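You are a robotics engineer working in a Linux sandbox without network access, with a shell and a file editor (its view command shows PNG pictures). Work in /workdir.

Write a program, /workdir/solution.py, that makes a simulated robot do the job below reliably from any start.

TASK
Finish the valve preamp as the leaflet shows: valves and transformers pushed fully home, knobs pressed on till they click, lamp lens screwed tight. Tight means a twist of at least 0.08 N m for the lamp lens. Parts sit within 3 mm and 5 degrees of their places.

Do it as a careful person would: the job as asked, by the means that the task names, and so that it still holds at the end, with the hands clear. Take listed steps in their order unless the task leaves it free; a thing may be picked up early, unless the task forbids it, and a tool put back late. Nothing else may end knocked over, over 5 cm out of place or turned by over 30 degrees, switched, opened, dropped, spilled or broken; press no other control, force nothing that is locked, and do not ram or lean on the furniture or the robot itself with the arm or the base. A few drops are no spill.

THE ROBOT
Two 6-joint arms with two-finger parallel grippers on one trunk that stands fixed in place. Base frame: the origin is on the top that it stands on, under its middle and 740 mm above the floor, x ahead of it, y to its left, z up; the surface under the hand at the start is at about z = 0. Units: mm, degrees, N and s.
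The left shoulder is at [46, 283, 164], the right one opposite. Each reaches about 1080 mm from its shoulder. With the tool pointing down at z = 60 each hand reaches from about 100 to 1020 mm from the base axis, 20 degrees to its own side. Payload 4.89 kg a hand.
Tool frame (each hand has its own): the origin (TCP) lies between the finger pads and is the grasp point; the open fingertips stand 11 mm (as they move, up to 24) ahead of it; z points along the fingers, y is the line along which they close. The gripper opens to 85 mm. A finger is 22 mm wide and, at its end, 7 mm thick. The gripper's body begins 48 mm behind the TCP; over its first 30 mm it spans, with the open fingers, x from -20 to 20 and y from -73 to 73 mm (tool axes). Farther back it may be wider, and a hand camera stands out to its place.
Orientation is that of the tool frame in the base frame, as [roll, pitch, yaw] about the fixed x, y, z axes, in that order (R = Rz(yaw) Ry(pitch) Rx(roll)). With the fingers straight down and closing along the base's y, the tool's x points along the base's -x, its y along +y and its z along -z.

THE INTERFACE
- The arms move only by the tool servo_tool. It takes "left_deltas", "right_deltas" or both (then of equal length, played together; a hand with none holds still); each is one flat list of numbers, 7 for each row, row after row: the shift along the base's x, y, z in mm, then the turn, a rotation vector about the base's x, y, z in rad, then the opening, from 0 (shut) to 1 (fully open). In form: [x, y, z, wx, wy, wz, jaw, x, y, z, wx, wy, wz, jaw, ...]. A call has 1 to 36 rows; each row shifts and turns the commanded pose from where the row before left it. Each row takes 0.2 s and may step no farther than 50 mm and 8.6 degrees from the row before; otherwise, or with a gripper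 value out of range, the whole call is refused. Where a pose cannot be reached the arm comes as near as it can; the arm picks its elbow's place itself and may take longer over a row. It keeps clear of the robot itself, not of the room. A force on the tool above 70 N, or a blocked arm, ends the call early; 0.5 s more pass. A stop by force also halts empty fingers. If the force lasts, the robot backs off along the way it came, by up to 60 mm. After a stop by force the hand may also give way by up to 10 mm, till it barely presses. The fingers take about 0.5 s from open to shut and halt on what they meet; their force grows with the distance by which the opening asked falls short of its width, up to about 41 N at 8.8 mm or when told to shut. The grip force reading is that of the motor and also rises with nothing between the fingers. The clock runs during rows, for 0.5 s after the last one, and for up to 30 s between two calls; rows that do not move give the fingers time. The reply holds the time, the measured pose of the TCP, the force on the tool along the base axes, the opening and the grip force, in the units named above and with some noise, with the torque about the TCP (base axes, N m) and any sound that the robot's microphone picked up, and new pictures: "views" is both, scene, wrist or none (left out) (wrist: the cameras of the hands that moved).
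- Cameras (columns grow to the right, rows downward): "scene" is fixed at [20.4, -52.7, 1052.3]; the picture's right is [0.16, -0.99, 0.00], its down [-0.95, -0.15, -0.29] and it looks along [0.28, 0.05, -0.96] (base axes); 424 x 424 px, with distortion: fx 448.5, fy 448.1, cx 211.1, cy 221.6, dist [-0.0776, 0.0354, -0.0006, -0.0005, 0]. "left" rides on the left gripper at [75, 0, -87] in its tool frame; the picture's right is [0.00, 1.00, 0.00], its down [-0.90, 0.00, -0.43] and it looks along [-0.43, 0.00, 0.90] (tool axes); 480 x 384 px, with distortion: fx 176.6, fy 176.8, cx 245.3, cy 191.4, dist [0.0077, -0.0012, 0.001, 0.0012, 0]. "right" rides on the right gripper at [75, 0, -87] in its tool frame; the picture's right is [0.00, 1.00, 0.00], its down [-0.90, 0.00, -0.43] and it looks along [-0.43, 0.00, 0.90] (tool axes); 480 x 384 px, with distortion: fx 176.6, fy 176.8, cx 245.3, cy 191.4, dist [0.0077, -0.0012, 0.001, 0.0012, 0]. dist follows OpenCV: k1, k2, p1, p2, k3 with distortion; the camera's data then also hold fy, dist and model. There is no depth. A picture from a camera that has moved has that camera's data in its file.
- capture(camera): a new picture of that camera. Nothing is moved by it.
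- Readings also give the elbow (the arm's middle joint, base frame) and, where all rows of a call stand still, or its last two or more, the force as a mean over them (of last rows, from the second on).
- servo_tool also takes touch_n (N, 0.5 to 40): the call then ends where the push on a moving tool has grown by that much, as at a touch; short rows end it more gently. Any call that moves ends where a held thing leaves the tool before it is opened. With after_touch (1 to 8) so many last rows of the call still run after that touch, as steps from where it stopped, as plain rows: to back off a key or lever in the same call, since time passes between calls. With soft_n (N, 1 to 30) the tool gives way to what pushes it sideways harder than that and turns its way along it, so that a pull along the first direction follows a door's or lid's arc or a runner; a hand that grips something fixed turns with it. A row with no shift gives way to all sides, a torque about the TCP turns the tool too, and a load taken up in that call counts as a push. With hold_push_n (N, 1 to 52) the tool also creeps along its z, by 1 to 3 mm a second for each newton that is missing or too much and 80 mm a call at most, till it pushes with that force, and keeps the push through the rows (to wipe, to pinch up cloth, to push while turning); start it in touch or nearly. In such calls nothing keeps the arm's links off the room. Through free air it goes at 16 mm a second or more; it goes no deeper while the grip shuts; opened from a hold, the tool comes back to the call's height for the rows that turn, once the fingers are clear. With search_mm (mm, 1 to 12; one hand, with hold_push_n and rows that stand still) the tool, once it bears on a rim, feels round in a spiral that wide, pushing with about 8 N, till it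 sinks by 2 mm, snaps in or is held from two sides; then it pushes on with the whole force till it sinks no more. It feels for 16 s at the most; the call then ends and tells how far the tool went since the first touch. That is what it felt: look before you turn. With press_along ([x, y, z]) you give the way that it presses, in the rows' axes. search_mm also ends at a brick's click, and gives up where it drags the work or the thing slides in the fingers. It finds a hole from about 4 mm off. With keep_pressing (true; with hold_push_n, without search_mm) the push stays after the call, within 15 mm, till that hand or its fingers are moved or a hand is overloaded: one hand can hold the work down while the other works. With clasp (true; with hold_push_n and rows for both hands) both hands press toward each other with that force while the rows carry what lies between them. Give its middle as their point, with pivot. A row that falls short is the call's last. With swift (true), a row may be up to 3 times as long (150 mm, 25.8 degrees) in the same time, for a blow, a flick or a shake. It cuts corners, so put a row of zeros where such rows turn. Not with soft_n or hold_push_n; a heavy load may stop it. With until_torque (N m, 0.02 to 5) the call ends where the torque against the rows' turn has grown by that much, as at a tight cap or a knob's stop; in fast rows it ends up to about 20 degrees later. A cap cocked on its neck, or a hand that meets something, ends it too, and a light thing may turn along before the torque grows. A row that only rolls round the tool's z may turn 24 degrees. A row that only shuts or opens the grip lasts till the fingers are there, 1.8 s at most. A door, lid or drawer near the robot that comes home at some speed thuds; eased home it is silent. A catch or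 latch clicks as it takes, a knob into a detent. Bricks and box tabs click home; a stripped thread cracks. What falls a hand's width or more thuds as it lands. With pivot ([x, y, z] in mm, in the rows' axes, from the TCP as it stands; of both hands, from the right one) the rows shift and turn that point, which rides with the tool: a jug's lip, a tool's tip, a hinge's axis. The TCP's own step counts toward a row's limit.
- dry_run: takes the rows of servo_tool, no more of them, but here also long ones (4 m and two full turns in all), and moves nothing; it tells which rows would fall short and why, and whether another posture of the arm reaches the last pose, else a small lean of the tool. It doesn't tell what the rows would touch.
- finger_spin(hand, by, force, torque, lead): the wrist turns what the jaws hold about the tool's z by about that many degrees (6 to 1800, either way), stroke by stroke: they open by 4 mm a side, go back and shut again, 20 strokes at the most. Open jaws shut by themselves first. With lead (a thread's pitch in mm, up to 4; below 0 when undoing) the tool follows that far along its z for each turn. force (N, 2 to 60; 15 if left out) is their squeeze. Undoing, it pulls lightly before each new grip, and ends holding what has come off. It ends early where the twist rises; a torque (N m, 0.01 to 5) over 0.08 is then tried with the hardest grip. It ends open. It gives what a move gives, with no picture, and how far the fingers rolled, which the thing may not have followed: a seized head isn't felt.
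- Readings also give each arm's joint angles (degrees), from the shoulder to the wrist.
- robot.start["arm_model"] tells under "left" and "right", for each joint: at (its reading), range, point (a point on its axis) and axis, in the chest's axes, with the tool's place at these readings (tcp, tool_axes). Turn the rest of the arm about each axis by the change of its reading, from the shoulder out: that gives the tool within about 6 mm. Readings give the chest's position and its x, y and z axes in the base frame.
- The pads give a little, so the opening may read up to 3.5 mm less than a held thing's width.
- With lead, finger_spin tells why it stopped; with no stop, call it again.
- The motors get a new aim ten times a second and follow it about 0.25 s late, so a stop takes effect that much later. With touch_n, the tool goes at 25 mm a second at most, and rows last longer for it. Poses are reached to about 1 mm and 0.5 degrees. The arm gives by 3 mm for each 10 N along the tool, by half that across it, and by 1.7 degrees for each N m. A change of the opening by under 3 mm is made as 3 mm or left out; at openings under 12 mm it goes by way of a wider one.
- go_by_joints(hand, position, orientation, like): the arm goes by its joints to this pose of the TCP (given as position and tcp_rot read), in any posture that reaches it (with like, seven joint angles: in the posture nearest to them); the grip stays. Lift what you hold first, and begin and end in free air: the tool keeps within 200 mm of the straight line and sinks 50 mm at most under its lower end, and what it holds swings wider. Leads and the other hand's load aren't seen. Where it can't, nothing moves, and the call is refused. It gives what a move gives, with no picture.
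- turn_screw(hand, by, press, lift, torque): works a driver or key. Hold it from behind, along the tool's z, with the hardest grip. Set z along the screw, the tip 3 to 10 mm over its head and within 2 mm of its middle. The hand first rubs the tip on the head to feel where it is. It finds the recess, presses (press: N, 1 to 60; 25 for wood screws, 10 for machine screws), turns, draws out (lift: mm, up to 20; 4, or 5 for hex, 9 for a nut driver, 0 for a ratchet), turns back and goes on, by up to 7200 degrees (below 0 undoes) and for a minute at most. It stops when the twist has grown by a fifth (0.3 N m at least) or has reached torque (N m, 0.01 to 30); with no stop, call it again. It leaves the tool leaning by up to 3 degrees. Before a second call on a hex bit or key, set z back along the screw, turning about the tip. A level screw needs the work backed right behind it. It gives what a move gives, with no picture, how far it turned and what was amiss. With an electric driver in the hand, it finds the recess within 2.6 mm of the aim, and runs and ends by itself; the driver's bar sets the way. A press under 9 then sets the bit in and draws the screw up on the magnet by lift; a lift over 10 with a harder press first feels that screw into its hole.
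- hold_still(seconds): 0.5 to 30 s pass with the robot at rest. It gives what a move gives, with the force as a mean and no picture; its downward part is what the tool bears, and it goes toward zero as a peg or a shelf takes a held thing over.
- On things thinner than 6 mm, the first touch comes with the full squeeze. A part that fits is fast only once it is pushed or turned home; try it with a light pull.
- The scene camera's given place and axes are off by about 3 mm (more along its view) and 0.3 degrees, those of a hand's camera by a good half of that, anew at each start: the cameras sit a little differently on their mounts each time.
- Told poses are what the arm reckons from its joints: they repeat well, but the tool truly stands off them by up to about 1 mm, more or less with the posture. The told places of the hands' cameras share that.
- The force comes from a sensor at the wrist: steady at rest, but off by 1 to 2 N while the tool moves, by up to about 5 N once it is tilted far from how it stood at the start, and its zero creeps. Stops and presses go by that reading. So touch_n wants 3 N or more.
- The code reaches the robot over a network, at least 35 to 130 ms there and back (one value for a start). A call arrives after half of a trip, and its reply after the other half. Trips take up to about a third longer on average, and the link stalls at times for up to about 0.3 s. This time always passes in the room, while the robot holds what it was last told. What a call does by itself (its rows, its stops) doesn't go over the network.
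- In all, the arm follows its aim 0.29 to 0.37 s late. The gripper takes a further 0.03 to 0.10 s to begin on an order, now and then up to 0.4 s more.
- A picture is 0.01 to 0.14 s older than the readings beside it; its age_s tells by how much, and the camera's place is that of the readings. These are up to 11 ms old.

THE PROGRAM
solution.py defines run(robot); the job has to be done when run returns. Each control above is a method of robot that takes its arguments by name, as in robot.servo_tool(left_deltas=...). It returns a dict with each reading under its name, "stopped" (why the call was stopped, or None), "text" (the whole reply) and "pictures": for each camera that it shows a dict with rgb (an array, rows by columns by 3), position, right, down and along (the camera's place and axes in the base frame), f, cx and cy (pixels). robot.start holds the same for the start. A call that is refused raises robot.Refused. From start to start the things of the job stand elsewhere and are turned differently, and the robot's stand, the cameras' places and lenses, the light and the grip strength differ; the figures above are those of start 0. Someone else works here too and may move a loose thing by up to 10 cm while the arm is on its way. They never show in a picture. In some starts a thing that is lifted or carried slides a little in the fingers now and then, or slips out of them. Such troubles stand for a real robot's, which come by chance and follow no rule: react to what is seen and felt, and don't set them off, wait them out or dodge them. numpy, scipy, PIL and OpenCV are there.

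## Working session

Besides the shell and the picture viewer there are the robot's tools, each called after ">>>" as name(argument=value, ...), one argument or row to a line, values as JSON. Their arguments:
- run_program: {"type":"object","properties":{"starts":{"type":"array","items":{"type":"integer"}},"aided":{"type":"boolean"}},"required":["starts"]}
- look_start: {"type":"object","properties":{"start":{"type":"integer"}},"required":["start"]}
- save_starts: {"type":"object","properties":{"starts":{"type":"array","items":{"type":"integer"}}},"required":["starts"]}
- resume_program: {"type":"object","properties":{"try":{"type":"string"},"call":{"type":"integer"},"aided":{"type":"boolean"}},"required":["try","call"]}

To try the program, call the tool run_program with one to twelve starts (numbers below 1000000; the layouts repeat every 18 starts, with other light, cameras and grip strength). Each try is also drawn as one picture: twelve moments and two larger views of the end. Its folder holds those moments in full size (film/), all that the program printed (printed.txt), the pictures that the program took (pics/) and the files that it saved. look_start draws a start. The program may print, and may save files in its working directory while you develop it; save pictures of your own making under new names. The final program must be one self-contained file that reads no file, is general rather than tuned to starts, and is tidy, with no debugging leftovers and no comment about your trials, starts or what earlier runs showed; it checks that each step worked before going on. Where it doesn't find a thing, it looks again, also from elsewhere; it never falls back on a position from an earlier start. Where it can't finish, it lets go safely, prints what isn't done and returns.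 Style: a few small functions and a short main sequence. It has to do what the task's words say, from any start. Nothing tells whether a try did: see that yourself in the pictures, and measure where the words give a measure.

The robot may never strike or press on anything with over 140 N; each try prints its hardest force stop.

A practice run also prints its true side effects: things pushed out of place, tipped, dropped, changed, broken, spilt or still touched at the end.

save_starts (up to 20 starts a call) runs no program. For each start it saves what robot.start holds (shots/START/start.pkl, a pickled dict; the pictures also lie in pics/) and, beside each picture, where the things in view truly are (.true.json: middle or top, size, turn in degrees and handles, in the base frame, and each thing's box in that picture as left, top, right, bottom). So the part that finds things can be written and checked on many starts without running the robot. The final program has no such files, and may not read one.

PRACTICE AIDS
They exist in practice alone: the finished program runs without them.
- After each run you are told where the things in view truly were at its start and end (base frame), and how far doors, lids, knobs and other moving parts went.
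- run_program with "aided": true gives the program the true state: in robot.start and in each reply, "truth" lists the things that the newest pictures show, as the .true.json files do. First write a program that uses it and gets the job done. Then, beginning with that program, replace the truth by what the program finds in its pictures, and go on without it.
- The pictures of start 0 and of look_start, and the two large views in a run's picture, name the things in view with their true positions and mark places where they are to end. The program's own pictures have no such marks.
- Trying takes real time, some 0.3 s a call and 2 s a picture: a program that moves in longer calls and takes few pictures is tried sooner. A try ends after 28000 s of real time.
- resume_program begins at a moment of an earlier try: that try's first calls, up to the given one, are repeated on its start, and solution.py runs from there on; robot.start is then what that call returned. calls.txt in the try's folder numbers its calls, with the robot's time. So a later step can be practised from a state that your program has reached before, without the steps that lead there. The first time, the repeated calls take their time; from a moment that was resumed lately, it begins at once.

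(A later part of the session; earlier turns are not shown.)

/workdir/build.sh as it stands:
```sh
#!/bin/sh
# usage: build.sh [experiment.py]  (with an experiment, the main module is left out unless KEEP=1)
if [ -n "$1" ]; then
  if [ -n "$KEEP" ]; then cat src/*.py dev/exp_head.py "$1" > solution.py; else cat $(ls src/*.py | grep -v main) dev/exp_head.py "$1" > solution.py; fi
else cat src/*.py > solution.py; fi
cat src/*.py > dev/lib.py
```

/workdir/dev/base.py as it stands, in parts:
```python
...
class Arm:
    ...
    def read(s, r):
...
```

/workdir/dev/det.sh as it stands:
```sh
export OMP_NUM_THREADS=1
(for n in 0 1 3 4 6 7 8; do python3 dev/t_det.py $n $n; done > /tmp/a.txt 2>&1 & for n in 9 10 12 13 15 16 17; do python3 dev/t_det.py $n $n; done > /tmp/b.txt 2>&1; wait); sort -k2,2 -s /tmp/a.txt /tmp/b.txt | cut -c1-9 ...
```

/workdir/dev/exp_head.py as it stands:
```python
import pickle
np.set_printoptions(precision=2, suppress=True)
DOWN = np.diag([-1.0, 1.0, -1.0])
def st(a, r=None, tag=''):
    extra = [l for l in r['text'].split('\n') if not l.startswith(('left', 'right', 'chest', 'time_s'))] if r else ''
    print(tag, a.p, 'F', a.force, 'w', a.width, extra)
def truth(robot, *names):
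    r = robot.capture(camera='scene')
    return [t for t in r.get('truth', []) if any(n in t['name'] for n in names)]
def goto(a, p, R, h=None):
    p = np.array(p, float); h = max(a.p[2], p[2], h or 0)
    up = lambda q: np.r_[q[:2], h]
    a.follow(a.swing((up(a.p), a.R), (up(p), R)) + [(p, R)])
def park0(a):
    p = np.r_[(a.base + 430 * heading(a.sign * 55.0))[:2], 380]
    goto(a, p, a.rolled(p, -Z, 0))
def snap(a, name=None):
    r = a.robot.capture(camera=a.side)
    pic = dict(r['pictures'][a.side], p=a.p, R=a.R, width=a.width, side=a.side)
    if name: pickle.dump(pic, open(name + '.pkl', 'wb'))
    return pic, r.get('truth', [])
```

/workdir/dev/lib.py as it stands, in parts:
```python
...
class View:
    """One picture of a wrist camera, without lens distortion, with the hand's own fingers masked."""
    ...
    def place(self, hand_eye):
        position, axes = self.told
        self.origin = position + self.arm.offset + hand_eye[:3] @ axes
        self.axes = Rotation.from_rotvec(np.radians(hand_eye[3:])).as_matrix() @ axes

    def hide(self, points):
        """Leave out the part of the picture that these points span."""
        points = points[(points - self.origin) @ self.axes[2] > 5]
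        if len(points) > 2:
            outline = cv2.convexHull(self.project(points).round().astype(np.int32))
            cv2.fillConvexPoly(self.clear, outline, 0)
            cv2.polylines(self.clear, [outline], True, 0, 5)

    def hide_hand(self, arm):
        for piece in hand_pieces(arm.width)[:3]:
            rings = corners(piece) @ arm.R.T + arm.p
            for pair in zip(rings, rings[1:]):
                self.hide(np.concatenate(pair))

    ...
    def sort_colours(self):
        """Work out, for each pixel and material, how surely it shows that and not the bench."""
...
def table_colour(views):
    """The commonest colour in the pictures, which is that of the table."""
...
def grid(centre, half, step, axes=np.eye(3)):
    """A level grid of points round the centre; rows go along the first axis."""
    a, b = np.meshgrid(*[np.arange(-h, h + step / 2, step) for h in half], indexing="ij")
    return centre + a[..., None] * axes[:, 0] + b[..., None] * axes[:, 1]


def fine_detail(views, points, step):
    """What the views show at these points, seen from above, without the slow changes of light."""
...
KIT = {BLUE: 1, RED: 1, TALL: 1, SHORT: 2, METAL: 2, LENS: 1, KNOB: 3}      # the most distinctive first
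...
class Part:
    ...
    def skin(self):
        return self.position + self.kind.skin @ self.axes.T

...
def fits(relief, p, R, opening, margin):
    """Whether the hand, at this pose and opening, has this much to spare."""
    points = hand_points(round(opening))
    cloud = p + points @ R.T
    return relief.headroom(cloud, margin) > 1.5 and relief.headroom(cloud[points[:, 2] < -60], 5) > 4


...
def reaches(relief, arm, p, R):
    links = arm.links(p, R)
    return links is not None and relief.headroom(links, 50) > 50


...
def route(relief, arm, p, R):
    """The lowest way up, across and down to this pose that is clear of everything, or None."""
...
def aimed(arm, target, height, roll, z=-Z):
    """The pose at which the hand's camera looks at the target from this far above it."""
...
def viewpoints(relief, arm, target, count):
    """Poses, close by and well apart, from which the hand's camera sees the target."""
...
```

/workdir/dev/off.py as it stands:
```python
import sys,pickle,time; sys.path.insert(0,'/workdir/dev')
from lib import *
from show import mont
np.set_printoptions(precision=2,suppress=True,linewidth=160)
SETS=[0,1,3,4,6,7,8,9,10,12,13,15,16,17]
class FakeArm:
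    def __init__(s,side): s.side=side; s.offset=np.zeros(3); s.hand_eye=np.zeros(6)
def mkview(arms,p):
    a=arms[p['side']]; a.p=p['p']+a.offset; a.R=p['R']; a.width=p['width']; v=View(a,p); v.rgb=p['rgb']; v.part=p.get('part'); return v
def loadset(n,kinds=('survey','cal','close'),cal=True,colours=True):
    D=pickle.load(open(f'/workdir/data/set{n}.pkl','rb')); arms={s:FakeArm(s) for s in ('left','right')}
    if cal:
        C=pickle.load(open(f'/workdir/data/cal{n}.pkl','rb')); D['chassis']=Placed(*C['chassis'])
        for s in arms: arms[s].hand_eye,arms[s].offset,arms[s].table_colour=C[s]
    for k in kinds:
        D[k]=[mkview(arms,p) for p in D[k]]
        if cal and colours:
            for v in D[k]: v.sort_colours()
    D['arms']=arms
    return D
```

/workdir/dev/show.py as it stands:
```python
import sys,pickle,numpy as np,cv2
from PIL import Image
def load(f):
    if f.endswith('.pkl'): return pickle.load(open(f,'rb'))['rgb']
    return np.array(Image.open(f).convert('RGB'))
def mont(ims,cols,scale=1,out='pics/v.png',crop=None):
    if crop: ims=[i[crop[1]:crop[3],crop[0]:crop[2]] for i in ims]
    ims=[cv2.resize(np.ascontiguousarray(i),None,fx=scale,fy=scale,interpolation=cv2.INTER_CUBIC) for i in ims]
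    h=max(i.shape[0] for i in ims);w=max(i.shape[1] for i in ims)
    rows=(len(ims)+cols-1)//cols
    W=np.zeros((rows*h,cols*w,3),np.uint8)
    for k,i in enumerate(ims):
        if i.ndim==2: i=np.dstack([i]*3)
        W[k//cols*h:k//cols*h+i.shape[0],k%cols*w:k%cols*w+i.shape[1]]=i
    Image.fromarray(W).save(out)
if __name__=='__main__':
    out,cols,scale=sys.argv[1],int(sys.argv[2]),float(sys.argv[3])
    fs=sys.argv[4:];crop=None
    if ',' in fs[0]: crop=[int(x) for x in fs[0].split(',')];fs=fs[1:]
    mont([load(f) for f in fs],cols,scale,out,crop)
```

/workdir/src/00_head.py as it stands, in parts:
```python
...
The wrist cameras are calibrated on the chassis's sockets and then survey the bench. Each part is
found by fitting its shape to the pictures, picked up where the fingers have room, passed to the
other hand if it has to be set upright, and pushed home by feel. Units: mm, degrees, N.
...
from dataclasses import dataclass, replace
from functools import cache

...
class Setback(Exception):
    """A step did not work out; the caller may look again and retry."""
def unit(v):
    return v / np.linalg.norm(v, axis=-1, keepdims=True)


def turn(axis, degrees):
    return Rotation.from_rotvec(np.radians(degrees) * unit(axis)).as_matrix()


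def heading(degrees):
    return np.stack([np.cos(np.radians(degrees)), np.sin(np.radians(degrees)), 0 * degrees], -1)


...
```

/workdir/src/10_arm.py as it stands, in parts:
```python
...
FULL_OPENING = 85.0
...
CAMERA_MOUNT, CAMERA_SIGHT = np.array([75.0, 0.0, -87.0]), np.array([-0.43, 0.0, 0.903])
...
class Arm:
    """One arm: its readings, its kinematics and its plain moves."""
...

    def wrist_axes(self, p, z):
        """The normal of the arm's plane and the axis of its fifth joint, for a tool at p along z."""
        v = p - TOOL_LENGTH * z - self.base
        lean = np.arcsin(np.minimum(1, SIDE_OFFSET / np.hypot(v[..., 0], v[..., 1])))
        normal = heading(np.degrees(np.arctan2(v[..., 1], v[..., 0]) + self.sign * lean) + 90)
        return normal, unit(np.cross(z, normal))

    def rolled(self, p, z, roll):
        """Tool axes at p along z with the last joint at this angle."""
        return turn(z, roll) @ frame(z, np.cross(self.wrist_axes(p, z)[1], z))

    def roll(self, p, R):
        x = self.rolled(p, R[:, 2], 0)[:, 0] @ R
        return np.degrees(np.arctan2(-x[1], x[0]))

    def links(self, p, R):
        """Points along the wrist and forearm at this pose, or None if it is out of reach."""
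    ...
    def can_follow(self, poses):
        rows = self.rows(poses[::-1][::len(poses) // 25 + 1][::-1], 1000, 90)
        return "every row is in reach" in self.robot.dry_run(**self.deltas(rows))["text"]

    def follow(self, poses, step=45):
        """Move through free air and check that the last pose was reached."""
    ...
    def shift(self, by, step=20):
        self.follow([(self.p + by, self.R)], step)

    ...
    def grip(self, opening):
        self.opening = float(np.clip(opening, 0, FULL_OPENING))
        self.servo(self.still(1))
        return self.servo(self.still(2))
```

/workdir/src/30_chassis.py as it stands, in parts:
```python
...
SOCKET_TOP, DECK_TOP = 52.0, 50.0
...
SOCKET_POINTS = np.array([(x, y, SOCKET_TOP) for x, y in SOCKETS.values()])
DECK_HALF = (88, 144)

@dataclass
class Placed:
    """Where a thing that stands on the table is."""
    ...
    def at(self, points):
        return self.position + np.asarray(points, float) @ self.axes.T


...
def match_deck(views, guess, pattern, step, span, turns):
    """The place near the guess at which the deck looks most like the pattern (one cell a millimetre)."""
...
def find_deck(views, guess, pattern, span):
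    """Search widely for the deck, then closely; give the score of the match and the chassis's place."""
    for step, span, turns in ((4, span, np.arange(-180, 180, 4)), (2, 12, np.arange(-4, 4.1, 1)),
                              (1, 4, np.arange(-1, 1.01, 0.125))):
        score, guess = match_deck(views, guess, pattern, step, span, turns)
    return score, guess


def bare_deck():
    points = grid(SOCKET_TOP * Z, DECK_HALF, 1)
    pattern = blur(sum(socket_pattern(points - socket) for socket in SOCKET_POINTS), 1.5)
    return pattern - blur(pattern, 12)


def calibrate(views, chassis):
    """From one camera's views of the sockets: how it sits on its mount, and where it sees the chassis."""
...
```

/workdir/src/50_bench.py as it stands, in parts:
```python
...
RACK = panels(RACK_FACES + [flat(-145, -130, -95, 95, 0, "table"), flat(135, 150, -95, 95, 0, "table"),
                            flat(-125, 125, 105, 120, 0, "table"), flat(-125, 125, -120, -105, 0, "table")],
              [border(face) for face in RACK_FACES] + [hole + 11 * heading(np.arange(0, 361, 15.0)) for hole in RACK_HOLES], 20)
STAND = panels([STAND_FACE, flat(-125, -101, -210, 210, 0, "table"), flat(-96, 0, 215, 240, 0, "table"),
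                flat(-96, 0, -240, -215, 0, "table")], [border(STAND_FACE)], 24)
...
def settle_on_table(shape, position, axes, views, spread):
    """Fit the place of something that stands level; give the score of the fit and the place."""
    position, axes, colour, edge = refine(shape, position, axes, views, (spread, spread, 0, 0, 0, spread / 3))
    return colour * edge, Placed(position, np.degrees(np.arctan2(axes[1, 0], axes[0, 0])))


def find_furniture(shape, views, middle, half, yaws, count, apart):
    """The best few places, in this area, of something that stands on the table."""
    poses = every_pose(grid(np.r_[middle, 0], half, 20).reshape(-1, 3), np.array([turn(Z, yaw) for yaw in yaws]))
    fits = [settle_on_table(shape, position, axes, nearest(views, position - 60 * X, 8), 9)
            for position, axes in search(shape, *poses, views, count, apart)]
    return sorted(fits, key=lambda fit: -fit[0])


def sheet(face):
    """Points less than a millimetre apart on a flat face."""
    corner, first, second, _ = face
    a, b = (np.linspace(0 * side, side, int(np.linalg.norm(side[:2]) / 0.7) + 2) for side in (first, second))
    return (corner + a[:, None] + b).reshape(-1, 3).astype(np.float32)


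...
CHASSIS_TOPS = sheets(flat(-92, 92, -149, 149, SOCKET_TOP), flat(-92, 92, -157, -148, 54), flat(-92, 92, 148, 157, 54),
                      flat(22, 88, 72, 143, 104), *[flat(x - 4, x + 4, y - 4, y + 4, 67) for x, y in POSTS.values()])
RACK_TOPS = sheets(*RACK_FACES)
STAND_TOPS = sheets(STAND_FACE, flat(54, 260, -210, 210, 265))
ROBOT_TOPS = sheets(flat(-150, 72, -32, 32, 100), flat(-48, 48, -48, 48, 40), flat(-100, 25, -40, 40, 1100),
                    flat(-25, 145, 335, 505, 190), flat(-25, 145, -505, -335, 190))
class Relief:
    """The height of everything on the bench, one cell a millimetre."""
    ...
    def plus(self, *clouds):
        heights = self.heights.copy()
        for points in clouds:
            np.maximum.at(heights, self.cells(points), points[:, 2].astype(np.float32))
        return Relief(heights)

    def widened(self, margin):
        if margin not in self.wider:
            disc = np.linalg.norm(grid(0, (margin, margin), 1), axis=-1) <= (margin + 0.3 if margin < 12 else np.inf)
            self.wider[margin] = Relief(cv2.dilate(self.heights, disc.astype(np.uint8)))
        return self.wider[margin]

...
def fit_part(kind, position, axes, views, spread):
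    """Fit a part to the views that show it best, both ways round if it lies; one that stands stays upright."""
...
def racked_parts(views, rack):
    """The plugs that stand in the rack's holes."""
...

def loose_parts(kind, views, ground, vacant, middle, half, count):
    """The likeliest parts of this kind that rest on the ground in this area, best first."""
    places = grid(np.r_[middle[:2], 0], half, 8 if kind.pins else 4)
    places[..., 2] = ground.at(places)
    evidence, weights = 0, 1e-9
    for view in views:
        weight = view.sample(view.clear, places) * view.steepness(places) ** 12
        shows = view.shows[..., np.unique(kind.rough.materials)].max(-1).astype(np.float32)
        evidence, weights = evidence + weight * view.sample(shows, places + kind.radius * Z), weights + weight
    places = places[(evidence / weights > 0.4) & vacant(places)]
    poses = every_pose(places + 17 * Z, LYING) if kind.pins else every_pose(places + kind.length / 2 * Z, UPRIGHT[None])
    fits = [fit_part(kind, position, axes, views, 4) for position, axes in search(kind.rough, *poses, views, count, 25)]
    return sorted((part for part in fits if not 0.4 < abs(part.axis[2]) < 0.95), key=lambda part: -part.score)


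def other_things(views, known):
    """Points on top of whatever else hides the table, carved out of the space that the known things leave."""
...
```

```bash
cd /workdir && sed -i 's/^@dataclass$/@dataclass(eq=False)/' src/30_chassis.py && sed -i 's/from functools import cache/from functools import cache, lru_cache/' src/00_head.py && cat > src/70_world.py <<'EOF'


# ---------------------------------------------------------------- keeping track of the bench

DOWN = np.diag([-1.0, 1.0, -1.0])
SWEEP = [(590, 340), (590, 200), (590, 60), (425, 60), (425, 200), (425, 340), (285, 340), (285, 200), (285, 60),
         (145, 60), (145, 200), (65, 130)]      # where the camera goes, mirrored for the right arm
WORK_AREA = np.array([370.0, -20]), (350, 400)


@lru_cache(3)
def relief_of(fixed, chassis, rack, loose, fitted):
    furniture = [thing.at(tops) for thing, tops in ((chassis, CHASSIS_TOPS), (rack, RACK_TOPS)) if thing]
    return fixed.plus(*furniture, *[part.skin for part in loose], *[chassis.at(part.skin) for part in fitted])


def surroundings(stands, unknown):
    """The robot's own body, the leaflets' stands, the wall behind them, and a guess for what is still unseen."""
    relief = Relief().plus(ROBOT_TOPS, *[stand.at(STAND_TOPS) for stand in stands])
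    x, y = np.moveaxis(np.indices(Relief.SIZE), 0, -1).T.swapaxes(1, 2) + Relief.CORNER[:, None, None]
    heights = np.maximum(relief.heights, np.where(np.abs(y) > 520, max(unknown, 150), unknown).astype(np.float32))
    heights[x > max([stand.position[0] + 105 for stand in stands], default=690)] = 1100
    return Relief(heights)


class Bench:
    """What is known about the bench, and the looking that keeps it up to date."""

    def __init__(self, robot):
        self.robot, self.arms = robot, [Arm(robot, "right"), Arm(robot, "left")]
        self.fixed = surroundings([], 230)
        self.chassis = self.rack = self.deck = None
        self.loose, self.fitted = [], []      # fitted parts are in the chassis's frame

    def relief(self, *without):
        loose = tuple(part for part in self.loose if part not in without)
        return relief_of(self.fixed, self.chassis, self.rack, loose, tuple(self.fitted))

    def partner(self, arm):
        return self.arms[1 - self.arms.index(arm)]

    def go(self, arm, p, R, then=(), relief=None):
        """Travel to a pose if there is a way to it, and on from it; tell whether there was."""
        poses = route(relief or self.relief(), arm, p, R)
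        if poses is None or not arm.can_follow(poses + list(then)):
            return False
        arm.follow(poses)
        return True

    def park(self, arm):
        p = np.r_[(arm.base + 380 * heading(45.0 * arm.sign))[:2], 300]
        if np.linalg.norm(arm.p - p) > 10 and not self.go(arm, p, arm.rolled(p, -Z, 0)):
            raise Setback(f"the {arm.side} arm has no way to its rest")

    def picture(self, arm):
        view = View(arm, self.robot.capture(camera=arm.side)["pictures"][arm.side])
        view.hide_hand(self.partner(arm))
        if arm.table_colour is not None:
            view.sort_colours()
        return view

    def look(self, arm, target, count=3):
        """Pictures of a place from several sides."""
        self.park(self.partner(arm))
        if arm.opening < FULL_OPENING:
            arm.shift(Z * next(rise for rise in range(0, 400, 20) if fits(self.relief(), arm.p + rise * Z, arm.R, FULL_OPENING, 8)))
            arm.grip(FULL_OPENING)
        return [self.picture(arm) for pose in viewpoints(self.relief(), arm, target, count) if self.go(arm, *pose)]

    def sweep(self):
        """Pictures of the whole bench from above."""
        views = []
        for arm in self.arms:
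            self.park(self.partner(arm))
            for x, y in SWEEP:
                camera = np.array([x, y * arm.sign, 377.0])
                R = turn(Z, 130 * -arm.sign) @ DOWN if x > 500 else DOWN
                if self.go(arm, camera - R @ CAMERA_MOUNT, R):
                    if arm.opening < FULL_OPENING:
                        arm.grip(FULL_OPENING)
                    views.append(self.picture(arm))
        return views

    def calibrate_hand(self, arm):
        """Learn how this hand's camera sits; give the chassis's place as this arm reckons it."""
        self.park(self.partner(arm))
        sights = [(0, -135, -Z), (50, -45, -Z), (-50, 45, -Z), (0, 135, -Z),
                  (-30, 0, unit(0.45 * X - Z)), (30, 0, unit(-0.45 * arm.sign * Y - Z))]
        poses = [aimed(arm, self.chassis.at((20, y, DECK_TOP)), 200, roll, z) for y, roll, z in sights]
        views = [self.picture(arm) for pose in poses if self.go(arm, *pose)]
        arm.hand_eye, chassis = calibrate(views, self.chassis)
        return views, chassis

    def get_bearings(self):
        """Find the chassis and the furniture, calibrate both cameras on the sockets, and take stock."""
        views = self.sweep()
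        for arm in self.arms:
            arm.table_colour = table_colour([view for view in views if view.arm is arm])
        for view in views:
            view.sort_colours()
        score, chassis = find_deck(views, Placed(350 * X, 0), bare_deck(), 400)
        if score < 0.35:
            raise Setback("the chassis was not found")
        self.chassis, self.fixed = chassis, surroundings(find_stands(views), 120)
        (_, left), (close, self.chassis) = (self.calibrate_hand(arm) for arm in self.arms[::-1])
        self.arms[1].shift_reckoning(self.chassis.position - left.position)
        self.deck = fine_detail(close, grid(self.chassis.at(DECK_TOP * Z), DECK_HALF, 1, self.chassis.axes), 1)
        for view in views:
            view.place(view.arm.hand_eye)
        self.take_stock(views)

    def take_stock(self, views):
        """Find the furniture, the parts that are still loose, and whatever else is in the way."""
        self.rack = find_rack(views)
        around = surroundings(find_stands(views), 0)
        ground = relief_of(around, self.chassis, self.rack, (), tuple(self.fitted))
        taken = relief_of(Relief((around.heights > 0).astype(np.float32)), self.chassis, None, (), ())
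        self.loose = racked_parts(views, self.rack)
        taken = taken.plus(*[part.skin for part in self.loose])
        for kind in KIT:
            for part in loose_parts(kind, views, ground, taken, *WORK_AREA, 2 * self.missing(kind) + 3) if self.missing(kind) > 0 else ():
                if self.missing(kind) > 0 and part.seen and not taken.widened(3).at(part.position):
                    self.loose.append(part)
                    taken = taken.plus(part.skin)
        self.fixed = around.plus(other_things(views, ground.plus(*[part.skin for part in self.loose])))

    def missing(self, kind):
        return KIT[kind] - sum(part.kind is kind for part in self.loose + self.fitted)

    def survey(self):
        views = self.sweep()
        self.find_chassis(views)
        self.take_stock(views)

    def find_chassis(self, views):
        """Bring the chassis's place up to date from these pictures; tell how far it has moved."""
        for view, part in itertools.product(views, self.fitted):
            view.hide(self.chassis.at(part.skin[::50]))
        score, chassis = match_deck(views, self.chassis, self.deck, 1, 6, np.arange(-2, 2.1, 0.25))
        if score < 0.4:
            score, chassis = find_deck(views, self.chassis, self.deck, 130)
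        if score < 0.35:
            raise Setback("the chassis was not found")
        moved = np.abs(chassis.at(SOCKET_POINTS) - self.chassis.at(SOCKET_POINTS)).max()
        self.chassis = chassis
        return moved

    def inspect(self, arm, part):
        """Look closely at a loose part and its neighbours; give the part as it now lies."""
        views = self.look(arm, part.position)
        if not views:
            raise Setback(f"there is no view of the {part.kind.name}")
        if np.linalg.norm(part.position - self.rack.position) < 200:
            score, rack = settle_on_table(RACK, self.rack.position, self.rack.axes, views, 2)
            self.rack = rack if score > 0.15 else self.rack
        near = [other for other in self.loose if np.linalg.norm(other.position - part.position) < 110]
        fitted = {other: fit_part(other.kind, other.position, other.axes, views, 2.5) for other in near}
        self.loose = [fitted[other] if other in near and fitted[other].seen else other for other in self.loose]
        if fitted[part].seen:
            return fitted[part]
        self.loose.remove(part)
        taken = relief_of(self.fixed, self.chassis, None, tuple(self.loose), ())
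        found = [other for other in loose_parts(part.kind, views, self.relief(), taken, part.position, (130, 130), 4) if other.seen]
        self.loose += found[:1]
        raise Setback(f"the {part.kind.name} is not where it was")
EOF
python3 - <<'EOF'
s=open('/workdir/src/50_bench.py').read()
s=s.replace("def loose_parts(kind, views, ground, vacant, middle, half, count):","def loose_parts(kind, views, ground, taken, middle, half, count):")
s=s.replace("& vacant(places)]","& (taken.widened(5).at(places) == 0)]")
s=s.replace('''def sheet(face):''','''def find_rack(views):
    score, rack = find_furniture(RACK, views, (380, 0), (200, 300), range(0, 360, 15), 8, 30)[0]
    if score < 0.2:
        raise Setback("the rack was not found")
    return rack


def find_stands(views):
    return [stand for score, stand in find_furniture(STAND, views, (650, -150), (150, 500), range(-30, 31, 10), 3, 300)[:2]
            if score > 0.25]


def sheet(face):''')
open('/workdir/src/50_bench.py','w').write(s)
s=open('/workdir/src/10_arm.py').read()
s=s.replace('''    def wrist_axes(''','''    def shift_reckoning(self, by):
        self.offset, self.p = self.offset + by, self.p + by

    def wrist_axes(''')
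open('/workdir/src/10_arm.py','w').write(s)
s=open('/workdir/src/70_world.py').read()
s=s.replace("x, y = np.moveaxis(np.indices(Relief.SIZE), 0, -1).T.swapaxes(1, 2) + Relief.CORNER[:, None, None]","x, y = np.indices(Relief.SIZE) + Relief.CORNER[:, None, None]")
open('/workdir/src/70_world.py','w').write(s)
EOF
cat > dev/e3.py <<'EOF'
import time
def state(b):
    return dict(chassis=(b.chassis.position,b.chassis.yaw),rack=(b.rack.position,b.rack.yaw),fixed=b.fixed.heights.astype(np.float16),
        loose=[(p.kind.name,p.position,p.axes,p.colour,p.edge) for p in b.loose],offset=b.arms[1].offset)
def run(robot):
    t=time.time(); b=Bench(robot)
    go0=Bench.go
    def go(self,arm,p,R,**k):
        ok=go0(self,arm,p,R,**k)
        if not ok: print('no go',arm.side,p,round(arm.roll(p,R)),route(self.relief(),arm,p,R) is not None)
        return ok
    Bench.go=go
    fs=find_stands
    b.get_bearings()
    print('t',round(time.time()-t),b.chassis.position,round(b.chassis.yaw,2),b.rack.position,b.arms[1].offset,len(b.loose))
    for p in b.loose: print(p.kind.name[:5],p.position.round().astype(int),'%.2f %.2f'%(p.colour,p.edge),end='; ')
    import gzip; pickle.dump(state(b),gzip.open('state.pkl.gz','wb'))
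    for a in b.arms: b.park(a)
EOF
./build.sh dev/e3.py; for n in 0; do python3 - <<'EOF'
import sys; sys.path.insert(0,'/workdir/dev')
from off import *
D=loadset(0,('survey',)); V=D['survey']
print(find_furniture(RACK, V, (380, 0), (200, 300), range(0, 360, 15), 8, 30)[:3]); print(find_furniture(STAND, V, (650, -150), (150, 500), range(-30, 31, 10), 3, 300))
class Rb: start=pickle.load(open('/workdir/shots/0/start.pkl','rb'))
b=Bench(Rb())
for a in b.arms:
    for x,y in SWEEP:
        camera = np.array([x, y * a.sign, 377.0]); R = turn(Z, 130 * -a.sign) @ DOWN if x > 500 else DOWN
        p=camera - R @ CAMERA_MOUNT; t=time.time(); r=route(b.relief(),a,p,R); print(a.side,p,round(a.roll(p,R)),r and len(r),'%.2f'%(time.time()-t))
EOF
done
```

```text
[(np.float64(0.3660257213831932), Placed(position=array([370.06, -95.  ,   0.  ]), yaw=np.float64(0.17580376211236673))), (np.float64(0.3647124192967688), Placed(position=array([369.89, -95.12,   0.  ]), yaw=np.float64(0.0875502960519265))), (np.float64(0.24742464521378427), Placed(position=array([ 402.72, -128.17,    0.  ]), yaw=np.float64(89.93173500107487)))]
[(np.float64(0.4107361597717367), Placed(position=array([ 634.39, -500.13,    0.  ]), yaw=np.float64(-0.10966194539340203))), (np.float64(0.40845013567085675), Placed(position=array([633.81,  90.15,   0.  ]), yaw=np.float64(0.002294912094012947))), (np.float64(0.08017054429112758), Placed(position=array([ 492.43, -185.97,    0.  ]), yaw=np.float64(-0.10109383530279287)))]
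right [ 541.79 -282.55  290.  ] -130 19 0.03
right [ 541.79 -142.55  290.  ] -114 17 0.01
right [541.79  -2.55 290.  ] -101 16 0.01
right [500. -60. 290.] 26 8 0.00
right [ 500. -200.  290.] 11 4 0.00
right [ 500. -340.  290.] -7 6 0.00
right [ 360. -340.  290.] -11 8 0.00
right [ 360. -200.  290.] 15 8 0.00
right [360. -60. 290.] 34 10 0.00
right [220. -60. 290.] 46 13 0.01
right [ 220. -200.  290.] 24 12 0.00
right [ 140. -130.  290.] 48 14 0.01
left [541.79 282.55 290.  ] 130 19 0.01
left [541.79 142.55 290.  ] 114 17 0.01
left [541.79   2.55 290.  ] 101 16 0.01
left [500.  60. 290.] -26 7 0.00
left [500. 200. 290.] -11 4 0.00
left [500. 340. 290.] 7 5 0.00
left [360. 340. 290.] 11 7 0.00
left [360. 200. 290.] -15 7 0.00
left [360.  60. 290.] -34 9 0.00
left [220.  60. 290.] -46 12 0.00
left [220. 200. 290.] -24 11 0.00
left [140. 130. 290.] -48 13 0.01
```

>>> run_program(
  starts=[2,5,11,14],
)

```text
start 2: the program ran to its end; ended at 181 s after 115 calls; force stops 0; side effects: none; picture: runs/015_start2/film.png
truly, at the start (base frame, mm): tall glass valve middle [415.0, -45.0, 62.0], turned -90.0 degrees; short glass valve middle [110.0, -191.0, 16.0], turned 76.0 degrees; short glass valve middle [308.0, 76.0, 16.0], turned 72.0 degrees; transformer module middle [217.0, 76.0, 17.0], turned 112.0 degrees; metal valve middle [535.0, -162.0, 16.0], turned 14.0 degrees; metal valve middle [166.0, -192.0, 16.0], turned 41.0 degrees; transformer module middle [327.0, -165.0, 17.0], turned -98.0 degrees; control knob middle [430.0, 143.0, 10.0], turned -112.0 degrees; control knob middle [60.0, 71.0, 10.0], turned -22.0 degrees; control knob middle [434.0, 65.0, 10.0], turned 132.0 degrees; lamp lens middle [217.0, 0.0, 14.0], turned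 -167.0 degrees; leaflet middle [570.0, 170.0, 133.0], turned -90.0 degrees; tweeter middle [420.0, -225.0, 12.0], turned -90.0 degrees; leaflet middle [584.0, -450.0, 133.0], turned -90.0 degrees; felt block middle [420.0, -315.0, 13.0], turned -90.0 degrees; woofer middle [330.0, -225.0, 19.0], turned -90.0 degrees
truly, at the end (base frame, mm): tall glass valve middle [415.0, -45.0, 62.0], turned -90.0 degrees; short glass valve middle [110.0, -191.0, 16.0], turned 76.0 degrees; short glass valve middle [308.0, 76.0, 16.0], turned 72.0 degrees; transformer module middle [217.0, 76.0, 17.0], turned 112.0 degrees; metal valve middle [535.0, -162.0, 16.0], turned 14.0 degrees; metal valve middle [166.0, -192.0, 16.0], turned 41.0 degrees; transformer module middle [327.0, -165.0, 17.0], turned -98.0 degrees; control knob middle [430.0, 143.0, 10.0], turned -112.0 degrees; control knob middle [60.0, 71.0, 10.0], turned -22.0 degrees; control knob middle [434.0, 65.0, 10.0], turned 132.0 degrees; lamp lens middle [217.0, 0.0, 14.0], turned -167.0 degrees; baffle board middle [340.0, -620.0, 27.0], turned -90.0 degrees; yellow band t-shirt middle [528.0, 695.0, 35.0], its own corners (two of the hem, then the upper outer ends) [[609.0, 690.0, 2.0], [533.0, 672.0, 1.0], [512.0, 793.0, 1.0], [589.0, 622.0, 3.0]], the middle of its top edge [436.0, 748.0, 2.0], 17% lying open; speaker cabinet middle [296.0, -459.0, 50.0], turned -84.0 degrees; leaflet middle [584.0, -450.0, 133.0], turned -90.0 degrees
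no go right [314.54 275.24 163.  ] 135 True
no go right [244.06 189.86 182.32] 0 True
t 180 [298.69 255.02   0.52] 0.2 [318.74 -44.98   0.  ] [-1.12 -0.5  -0.34] 11
tall  [414 -45  62] 0.27 0.44; blue  [ 325 -165   17] 0.67 0.66; red t [215  76  19] 0.43 0.66; short [ 110 -192   13] 0.59 0.52; short [307  76  17] 0.60 0.49; metal [ 535 -161   14] 0.63 0.56; metal [ 165 -193   14] 0.58 0.57; lamp  [216   0  14] 0.45 0.64; knob [432  65  10] 0.63 0.50; knob [428 143  10] 0.67 0.44; knob [59 70 10] 0.46 0.40;

start 5: the program ran to its end; ended at 187 s after 117 calls; force stops 0; side effects: none; picture: runs/015_start5/film.png
truly, at the start (base frame, mm): tall glass valve middle [415.0, -45.0, 62.0], turned -90.0 degrees; short glass valve middle [215.0, -176.0, 16.0], turned -44.0 degrees; short glass valve middle [73.0, -78.0, 16.0], turned 164.0 degrees; transformer module middle [80.0, 90.0, 17.0], turned -153.0 degrees; metal valve middle [311.0, -169.0, 16.0], turned -84.0 degrees; metal valve middle [125.0, -179.0, 16.0], turned 55.0 degrees; transformer module middle [382.0, -166.0, 17.0], turned -174.0 degrees; control knob middle [64.0, 168.0, 10.0], turned -75.0 degrees; control knob middle [495.0, -127.0, 10.0], turned -120.0 degrees; control knob middle [225.0, 15.0, 14.0], turned -173.0 degrees; lamp lens middle [114.0, -2.0, 10.0], turned 39.0 degrees; leaflet middle [583.0, 140.0, 133.0], turned -90.0 degrees; leaflet middle [584.0, -450.0, 133.0], turned -90.0 degrees; felt block middle [420.0, -315.0, 13.0], turned -90.0 degrees; tweeter middle [420.0, -225.0, 12.0], turned -90.0 degrees; crossover board middle [330.0, -315.0, 14.0], turned -90.0 degrees
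truly, at the end (base frame, mm): tall glass valve middle [415.0, -45.0, 62.0], turned -90.0 degrees; short glass valve middle [215.0, -176.0, 16.0], turned -44.0 degrees; short glass valve middle [73.0, -78.0, 16.0], turned 164.0 degrees; transformer module middle [80.0, 90.0, 17.0], turned -153.0 degrees; metal valve middle [311.0, -169.0, 16.0], turned -84.0 degrees; metal valve middle [125.0, -179.0, 16.0], turned 55.0 degrees; transformer module middle [382.0, -166.0, 17.0], turned -174.0 degrees; control knob middle [64.0, 168.0, 10.0], turned -75.0 degrees; control knob middle [495.0, -127.0, 10.0], turned -120.0 degrees; control knob middle [225.0, 15.0, 14.0], turned -173.0 degrees; lamp lens middle [114.0, -2.0, 10.0], turned 39.0 degrees; baffle board middle [340.0, -620.0, 27.0], turned -90.0 degrees; yellow band t-shirt middle [528.0, 695.0, 35.0], its own corners (two of the hem, then the upper outer ends) [[609.0, 690.0, 2.0], [533.0, 672.0, 1.0], [512.0, 793.0, 1.0], [589.0, 622.0, 3.0]], the middle of its top edge [436.0, 748.0, 2.0], 17% lying open; speaker cabinet middle [296.0, -459.0, 49.0], turned -84.0 degrees; leaflet middle [584.0, -450.0, 133.0], turned -90.0 degrees
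no go right [245.75 186.47 182.48] 0 True
t 186 [300.83 255.6    0.07] -0.08 [320.97 -44.59   0.  ] [-0.11  0.94 -0.83] 11
tall  [416 -44  62] 0.26 0.42; blue  [ 382 -165   17] 0.68 0.65; red t [80 90 18] 0.49 0.70; short [ 75 -77  16] 0.65 0.50; short [ 215 -176   15] 0.63 0.48; metal [ 312 -169   15] 0.48 0.58; metal [ 126 -179   14] 0.53 0.55; lamp  [115  -2  10] 0.39 0.60; knob [225  15  14] 0.56 0.51; knob [ 64 168  10] 0.67 0.44; knob [ 496 -127   10] 0.65 0.40;

start 11: the program ran to its end; ended at 192 s after 118 calls; force stops 0; side effects: none; picture: runs/015_start11/film.png
truly, at the start (base frame, mm): tall glass valve middle [71.0, -140.0, 20.0], turned 151.0 degrees; short glass valve middle [281.0, -31.0, 19.0], turned -107.0 degrees; short glass valve middle [352.0, 25.0, 15.0], turned 70.0 degrees; transformer module middle [403.0, -95.0, 35.0], turned -90.0 degrees; metal valve middle [219.0, -224.0, 16.0], turned -35.0 degrees; metal valve middle [559.0, -150.0, 16.0], turned -152.0 degrees; transformer module middle [407.0, -212.0, 17.0], turned 5.0 degrees; control knob middle [164.0, -128.0, 10.0], turned -165.0 degrees; control knob middle [124.0, -25.0, 10.0], turned -121.0 degrees; control knob middle [263.0, -97.0, 14.0], turned -147.0 degrees; lamp lens middle [481.0, 28.0, 10.0], turned -155.0 degrees; leaflet middle [619.0, 77.0, 133.0], turned -92.0 degrees; leaflet middle [634.0, -500.0, 133.0], turned -90.0 degrees; felt block middle [470.0, -365.0, 13.0], turned -90.0 degrees; tweeter middle [470.0, -275.0, 12.0], turned -90.0 degrees; crossover board middle [380.0, -365.0, 14.0], turned -90.0 degrees
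truly, at the end (base frame, mm): tall glass valve middle [71.0, -140.0, 20.0], turned 151.0 degrees; short glass valve middle [281.0, -31.0, 19.0], turned -107.0 degrees; short glass valve middle [352.0, 25.0, 15.0], turned 70.0 degrees; transformer module middle [403.0, -95.0, 35.0], turned -90.0 degrees; metal valve middle [219.0, -224.0, 16.0], turned -35.0 degrees; metal valve middle [559.0, -150.0, 16.0], turned -152.0 degrees; transformer module middle [407.0, -212.0, 17.0], turned 5.0 degrees; control knob middle [164.0, -128.0, 10.0], turned -165.0 degrees; control knob middle [124.0, -25.0, 10.0], turned -121.0 degrees; control knob middle [263.0, -97.0, 14.0], turned -147.0 degrees; lamp lens middle [481.0, 28.0, 10.0], turned -155.0 degrees; baffle board middle [390.0, -670.0, 27.0], turned -90.0 degrees; speaker cabinet middle [341.0, -500.0, 50.0], turned -90.0 degrees; yellow band t-shirt middle [578.0, 645.0, 35.0], its own corners (two of the hem, then the upper outer ends) [[659.0, 640.0, 2.0], [583.0, 622.0, 1.0], [562.0, 743.0, 1.0], [639.0, 572.0, 3.0]], the middle of its top edge [486.0, 698.0, 2.0], 17% lying open; leaflet middle [634.0, -500.0, 133.0], turned -90.0 degrees; thumb nut middle [285.0, -390.0, 7.0], turned 90.0 degrees
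t 185 [349.43 205.53  -0.04] 0.16 [369.15 -94.34   0.  ] [-0.75  0.04 -0.52] 11
red t [402 -94  35] 0.27 0.67; blue  [ 407 -210   16] 0.67 0.65; tall  [  70 -139   18] 0.60 0.58; short [281 -30  20] 0.63 0.51; short [351  25  17] 0.60 0.50; metal [ 219 -224   13] 0.55 0.59; metal [ 558 -150   15] 0.57 0.47; lamp  [481  29  10] 0.39 0.62; knob [262 -96  14] 0.56 0.51; knob [123 -24  10] 0.69 0.43; knob [ 164 -127   10] 0.63 0.41;

start 14: the program ran to its end; ended at 195 s after 118 calls; force stops 0; side effects: none; picture: runs/015_start14/film.png
truly, at the start (base frame, mm): tall glass valve middle [465.0, -95.0, 62.0], turned -90.0 degrees; short glass valve middle [161.0, -163.0, 16.0], turned -63.0 degrees; short glass valve middle [283.0, -102.0, 19.0], turned 107.0 degrees; transformer module middle [403.0, -95.0, 35.0], turned -90.0 degrees; metal valve middle [681.0, -195.0, 16.0], turned -60.0 degrees; metal valve middle [148.0, -58.0, 15.0], turned -107.0 degrees; transformer module middle [480.0, 31.0, 17.0], turned -166.0 degrees; control knob middle [368.0, 16.0, 10.0], turned 113.0 degrees; control knob middle [203.0, -226.0, 10.0], turned -119.0 degrees; control knob middle [371.0, -205.0, 10.0], turned -62.0 degrees; lamp lens middle [161.0, 41.0, 10.0], turned -41.0 degrees; leaflet middle [634.0, 90.0, 133.0], turned -90.0 degrees; preamp chassis middle [350.0, 205.0, 52.0], turned -90.0 degrees; leaflet middle [634.0, -500.0, 133.0], turned -90.0 degrees; felt block middle [470.0, -365.0, 13.0], turned -90.0 degrees; tweeter middle [470.0, -275.0, 12.0], turned -90.0 degrees
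truly, at the end (base frame, mm): tall glass valve middle [465.0, -95.0, 62.0], turned -90.0 degrees; short glass valve middle [161.0, -163.0, 16.0], turned -63.0 degrees; short glass valve middle [283.0, -102.0, 19.0], turned 107.0 degrees; transformer module middle [403.0, -95.0, 35.0], turned -90.0 degrees; metal valve middle [681.0, -195.0, 16.0], turned -60.0 degrees; metal valve middle [148.0, -58.0, 15.0], turned -107.0 degrees; transformer module middle [480.0, 31.0, 17.0], turned -166.0 degrees; control knob middle [368.0, 16.0, 10.0], turned 113.0 degrees; control knob middle [203.0, -226.0, 10.0], turned -119.0 degrees; control knob middle [371.0, -205.0, 10.0], turned -62.0 degrees; lamp lens middle [161.0, 41.0, 10.0], turned -41.0 degrees; baffle board middle [390.0, -670.0, 27.0], turned -90.0 degrees; baffle rest middle [369.0, -670.0, 11.0], turned -90.0 degrees; speaker cabinet middle [341.0, -500.0, 50.0], turned -90.0 degrees; yellow band t-shirt middle [578.0, 645.0, 35.0], its own corners (two of the hem, then the upper outer ends) [[659.0, 640.0, 2.0], [583.0, 622.0, 1.0], [562.0, 743.0, 1.0], [639.0, 572.0, 3.0]], the middle of its top edge [486.0, 698.0, 2.0], 17% lying open; leaflet middle [634.0, -500.0, 133.0], turned -90.0 degrees
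t 185 [350.13 206.39   0.24] -0.13 [370.05 -93.85   0.  ] [-0.43  1.76 -0.49] 11
red t [403 -94  35] 0.34 0.66; tall  [465 -94  62] 0.26 0.42; blue  [479  32  18] 0.67 0.63; short [ 284 -102   19] 0.62 0.53; short [ 162 -162   14] 0.62 0.50; metal [148 -57  14] 0.60 0.58; metal [ 680 -194   16] 0.60 0.46; lamp  [161  42  10] 0.42 0.60; knob [ 371 -203   10] 0.62 0.53; knob [368  16  10] 0.58 0.49; knob [ 203 -225   10] 0.60 0.40;
```

```bash
cd /workdir
cat > dev/t_state.py <<'EOF'
from off import *
import gzip
class Rb: start=pickle.load(open('/workdir/shots/0/start.pkl','rb'))
for n in map(int,sys.argv[1:]):
    D=loadset(n,('survey',)); b=Bench(Rb()); b.chassis=D['chassis']; t=time.time(); b.take_stock(D['survey'])
    print(n,len(b.loose),round(time.time()-t),flush=True)
    pickle.dump(dict(chassis=(b.chassis.position,b.chassis.yaw),rack=(b.rack.position,b.rack.yaw),fixed=b.fixed.heights.astype(np.float16),
        loose=[(p.kind.name,p.position,p.axes,p.colour,p.edge) for p in b.loose]),gzip.open(f'data/state{n}.pkl.gz','wb'))
EOF
export OMP_NUM_THREADS=1; (for n in 0 1 3 4 6 7 8; do python3 dev/t_state.py $n; done & for n in 9 10 12 13 15 16 17; do python3 dev/t_state.py $n; done; wait) 2>&1 | tr '\n' ';'
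```

```text
0 11 32;9 11 34;1 11 31;10 11 33;3 11 31;12 11 34;4 11 34;13 11 29;6 11 29;15 11 34;7 11 23;16 11 34;8 11 34;17 11 31;
```

```bash
cd /workdir && for n in 2 5 11 14; do cp runs/015_start$n/state.pkl.gz data/state$n.pkl.gz; done; grep -o '"speaker cabinet"[^}]*' shots/2/pics/*.true.json shots/5/pics/*.true.json | cut -c1-200 | head -3; python3 - <<'EOF'
import pickle
for n in (2,5):
    print([(t['centre'],t['yaw']) for t in pickle.load(open(f'/workdir/data/survey{n}.pkl','rb'))['truth'] if 'cabinet' in t['name']])
s=open('/workdir/src/70_world.py').read()
s=s.replace('''        p = np.r_[(arm.base + 380 * heading(45.0 * arm.sign))[:2], 300]
''','''        """Out of the other arm's way. Farther out, the right shoulder would swing low over the things on its side."""
        p = np.r_[(arm.base + 400 * heading(45.0 if arm.side == "left" else -8.0))[:2], 300]
''')
open('/workdir/src/70_world.py','w').write(s)
EOF
cat > dev/e4.py <<'EOF'
def run(robot):
    b=Bench(robot); R,L=b.arms; b.park(L); b.go(R,np.array([250,-100,290.]),DOWN); R.grip(36)
    for a in (R,):
      for name,Rm in (('cam+x',turn(Z,160)@DOWN),('cam-y',turn(Z,90)@DOWN),('cam+y',turn(Z,-90)@DOWN),('cam-x',DOWN)):
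        print(name)
        for y in (120,90,70,40,0,-40,-70,-90,-120):
            s=''
            for x in (50,70,90,110,130,150,170,190):
                p=np.array([x,y,28.]); poses=[(np.array([250,y,200.]),Rm),(np.r_[x,y,200.],Rm),(p,Rm)]
                ok=a.links(p,Rm) is not None and a.can_follow(poses)
                mine=reaches(Relief().plus(ROBOT_TOPS) if 0 else REL,a,p,Rm) and fits(REL,p,Rm,36,3)
                s+=('.' if mine else 'm') if ok else ('X' if mine else '#')
                if ok and mine and x>100: break
            print('%5d'%y,s,end=' |')
        print()
REL=Relief().plus(ROBOT_TOPS)
EOF
./build.sh dev/e4.py
```

```text
[]
[]
```

>>> run_program(
  starts=[2],
)

```text
start 2: the program ran to its end; ended at 20 s after 187 calls; force stops 0; side effects: none; picture: runs/016_start2/film.png
truly, at the start (base frame, mm): tall glass valve middle [415.0, -45.0, 62.0], turned -90.0 degrees; short glass valve middle [110.0, -191.0, 16.0], turned 76.0 degrees; short glass valve middle [308.0, 76.0, 16.0], turned 72.0 degrees; transformer module middle [217.0, 76.0, 17.0], turned 112.0 degrees; metal valve middle [535.0, -162.0, 16.0], turned 14.0 degrees; metal valve middle [166.0, -192.0, 16.0], turned 41.0 degrees; transformer module middle [327.0, -165.0, 17.0], turned -98.0 degrees; control knob middle [430.0, 143.0, 10.0], turned -112.0 degrees; control knob middle [60.0, 71.0, 10.0], turned -22.0 degrees; control knob middle [434.0, 65.0, 10.0], turned 132.0 degrees; lamp lens middle [217.0, 0.0, 14.0], turned -167.0 degrees; leaflet middle [570.0, 170.0, 133.0], turned -90.0 degrees; tweeter middle [420.0, -225.0, 12.0], turned -90.0 degrees; leaflet middle [584.0, -450.0, 133.0], turned -90.0 degrees; felt block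 middle [420.0, -315.0, 13.0], turned -90.0 degrees; woofer middle [330.0, -225.0, 19.0], turned -90.0 degrees
truly, at the end (base frame, mm): tall glass valve middle [415.0, -45.0, 62.0], turned -90.0 degrees; short glass valve middle [110.0, -191.0, 16.0], turned 76.0 degrees; short glass valve middle [308.0, 76.0, 16.0], turned 72.0 degrees; transformer module middle [217.0, 76.0, 17.0], turned 112.0 degrees; metal valve middle [535.0, -162.0, 16.0], turned 14.0 degrees; metal valve middle [166.0, -192.0, 16.0], turned 41.0 degrees; transformer module middle [327.0, -165.0, 17.0], turned -98.0 degrees; control knob middle [430.0, 143.0, 10.0], turned -112.0 degrees; control knob middle [60.0, 71.0, 10.0], turned -22.0 degrees; control knob middle [434.0, 65.0, 10.0], turned 132.0 degrees; lamp lens middle [217.0, 0.0, 14.0], turned -167.0 degrees; port tube middle [245.0, -225.0, 18.0], turned -90.0 degrees; valve rack middle [320.0, -45.0, 10.0], turned -90.0 degrees; woofer middle [330.0, -225.0, 19.0], turned -90.0 degrees; yellow band t-shirt middle [528.0, 695.0, 35.0], its own corners (two of the hem, then the upper outer ends) [[609.0, 690.0, 2.0], [533.0, 672.0, 1.0], [512.0, 793.0, 1.0], [589.0, 622.0, 3.0]], the middle of its top edge [436.0, 748.0, 2.0], 17% lying open; thumb nut middle [200.0, -295.0, 7.0], turned 90.0 degrees
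cam+x
  120 mmm. |   90 mmmm. |   70 #mmm. |   40 ##mm. |    0 ##mm. |  -40 #mm. |  -70 mmm. |  -90 mm.. | -120 .... |
cam-y
  120 mmm. |   90 mmmm. |   70 mmmm. |   40 ##mmm. |    0 ###mm. |  -40 ##mmm. |  -70 mm.. |  -90 mm.. | -120 .... |
cam+y
  120 mmm. |   90 mmmm. |   70 mmmm. |   40 ##mmm. |    0 ###mm. |  -40 ##mmm. |  -70 mmm. |  -90 mmm. | -120 mmm. |
cam-x
  120 mmm. |   90 mmmm. |   70 mmmmm. |   40 #mmmmmm. |    0 ###mmmm. |  -40 #mmmmmm. |  -70 mmmmm. |  -90 mmm. | -120 .... |
```

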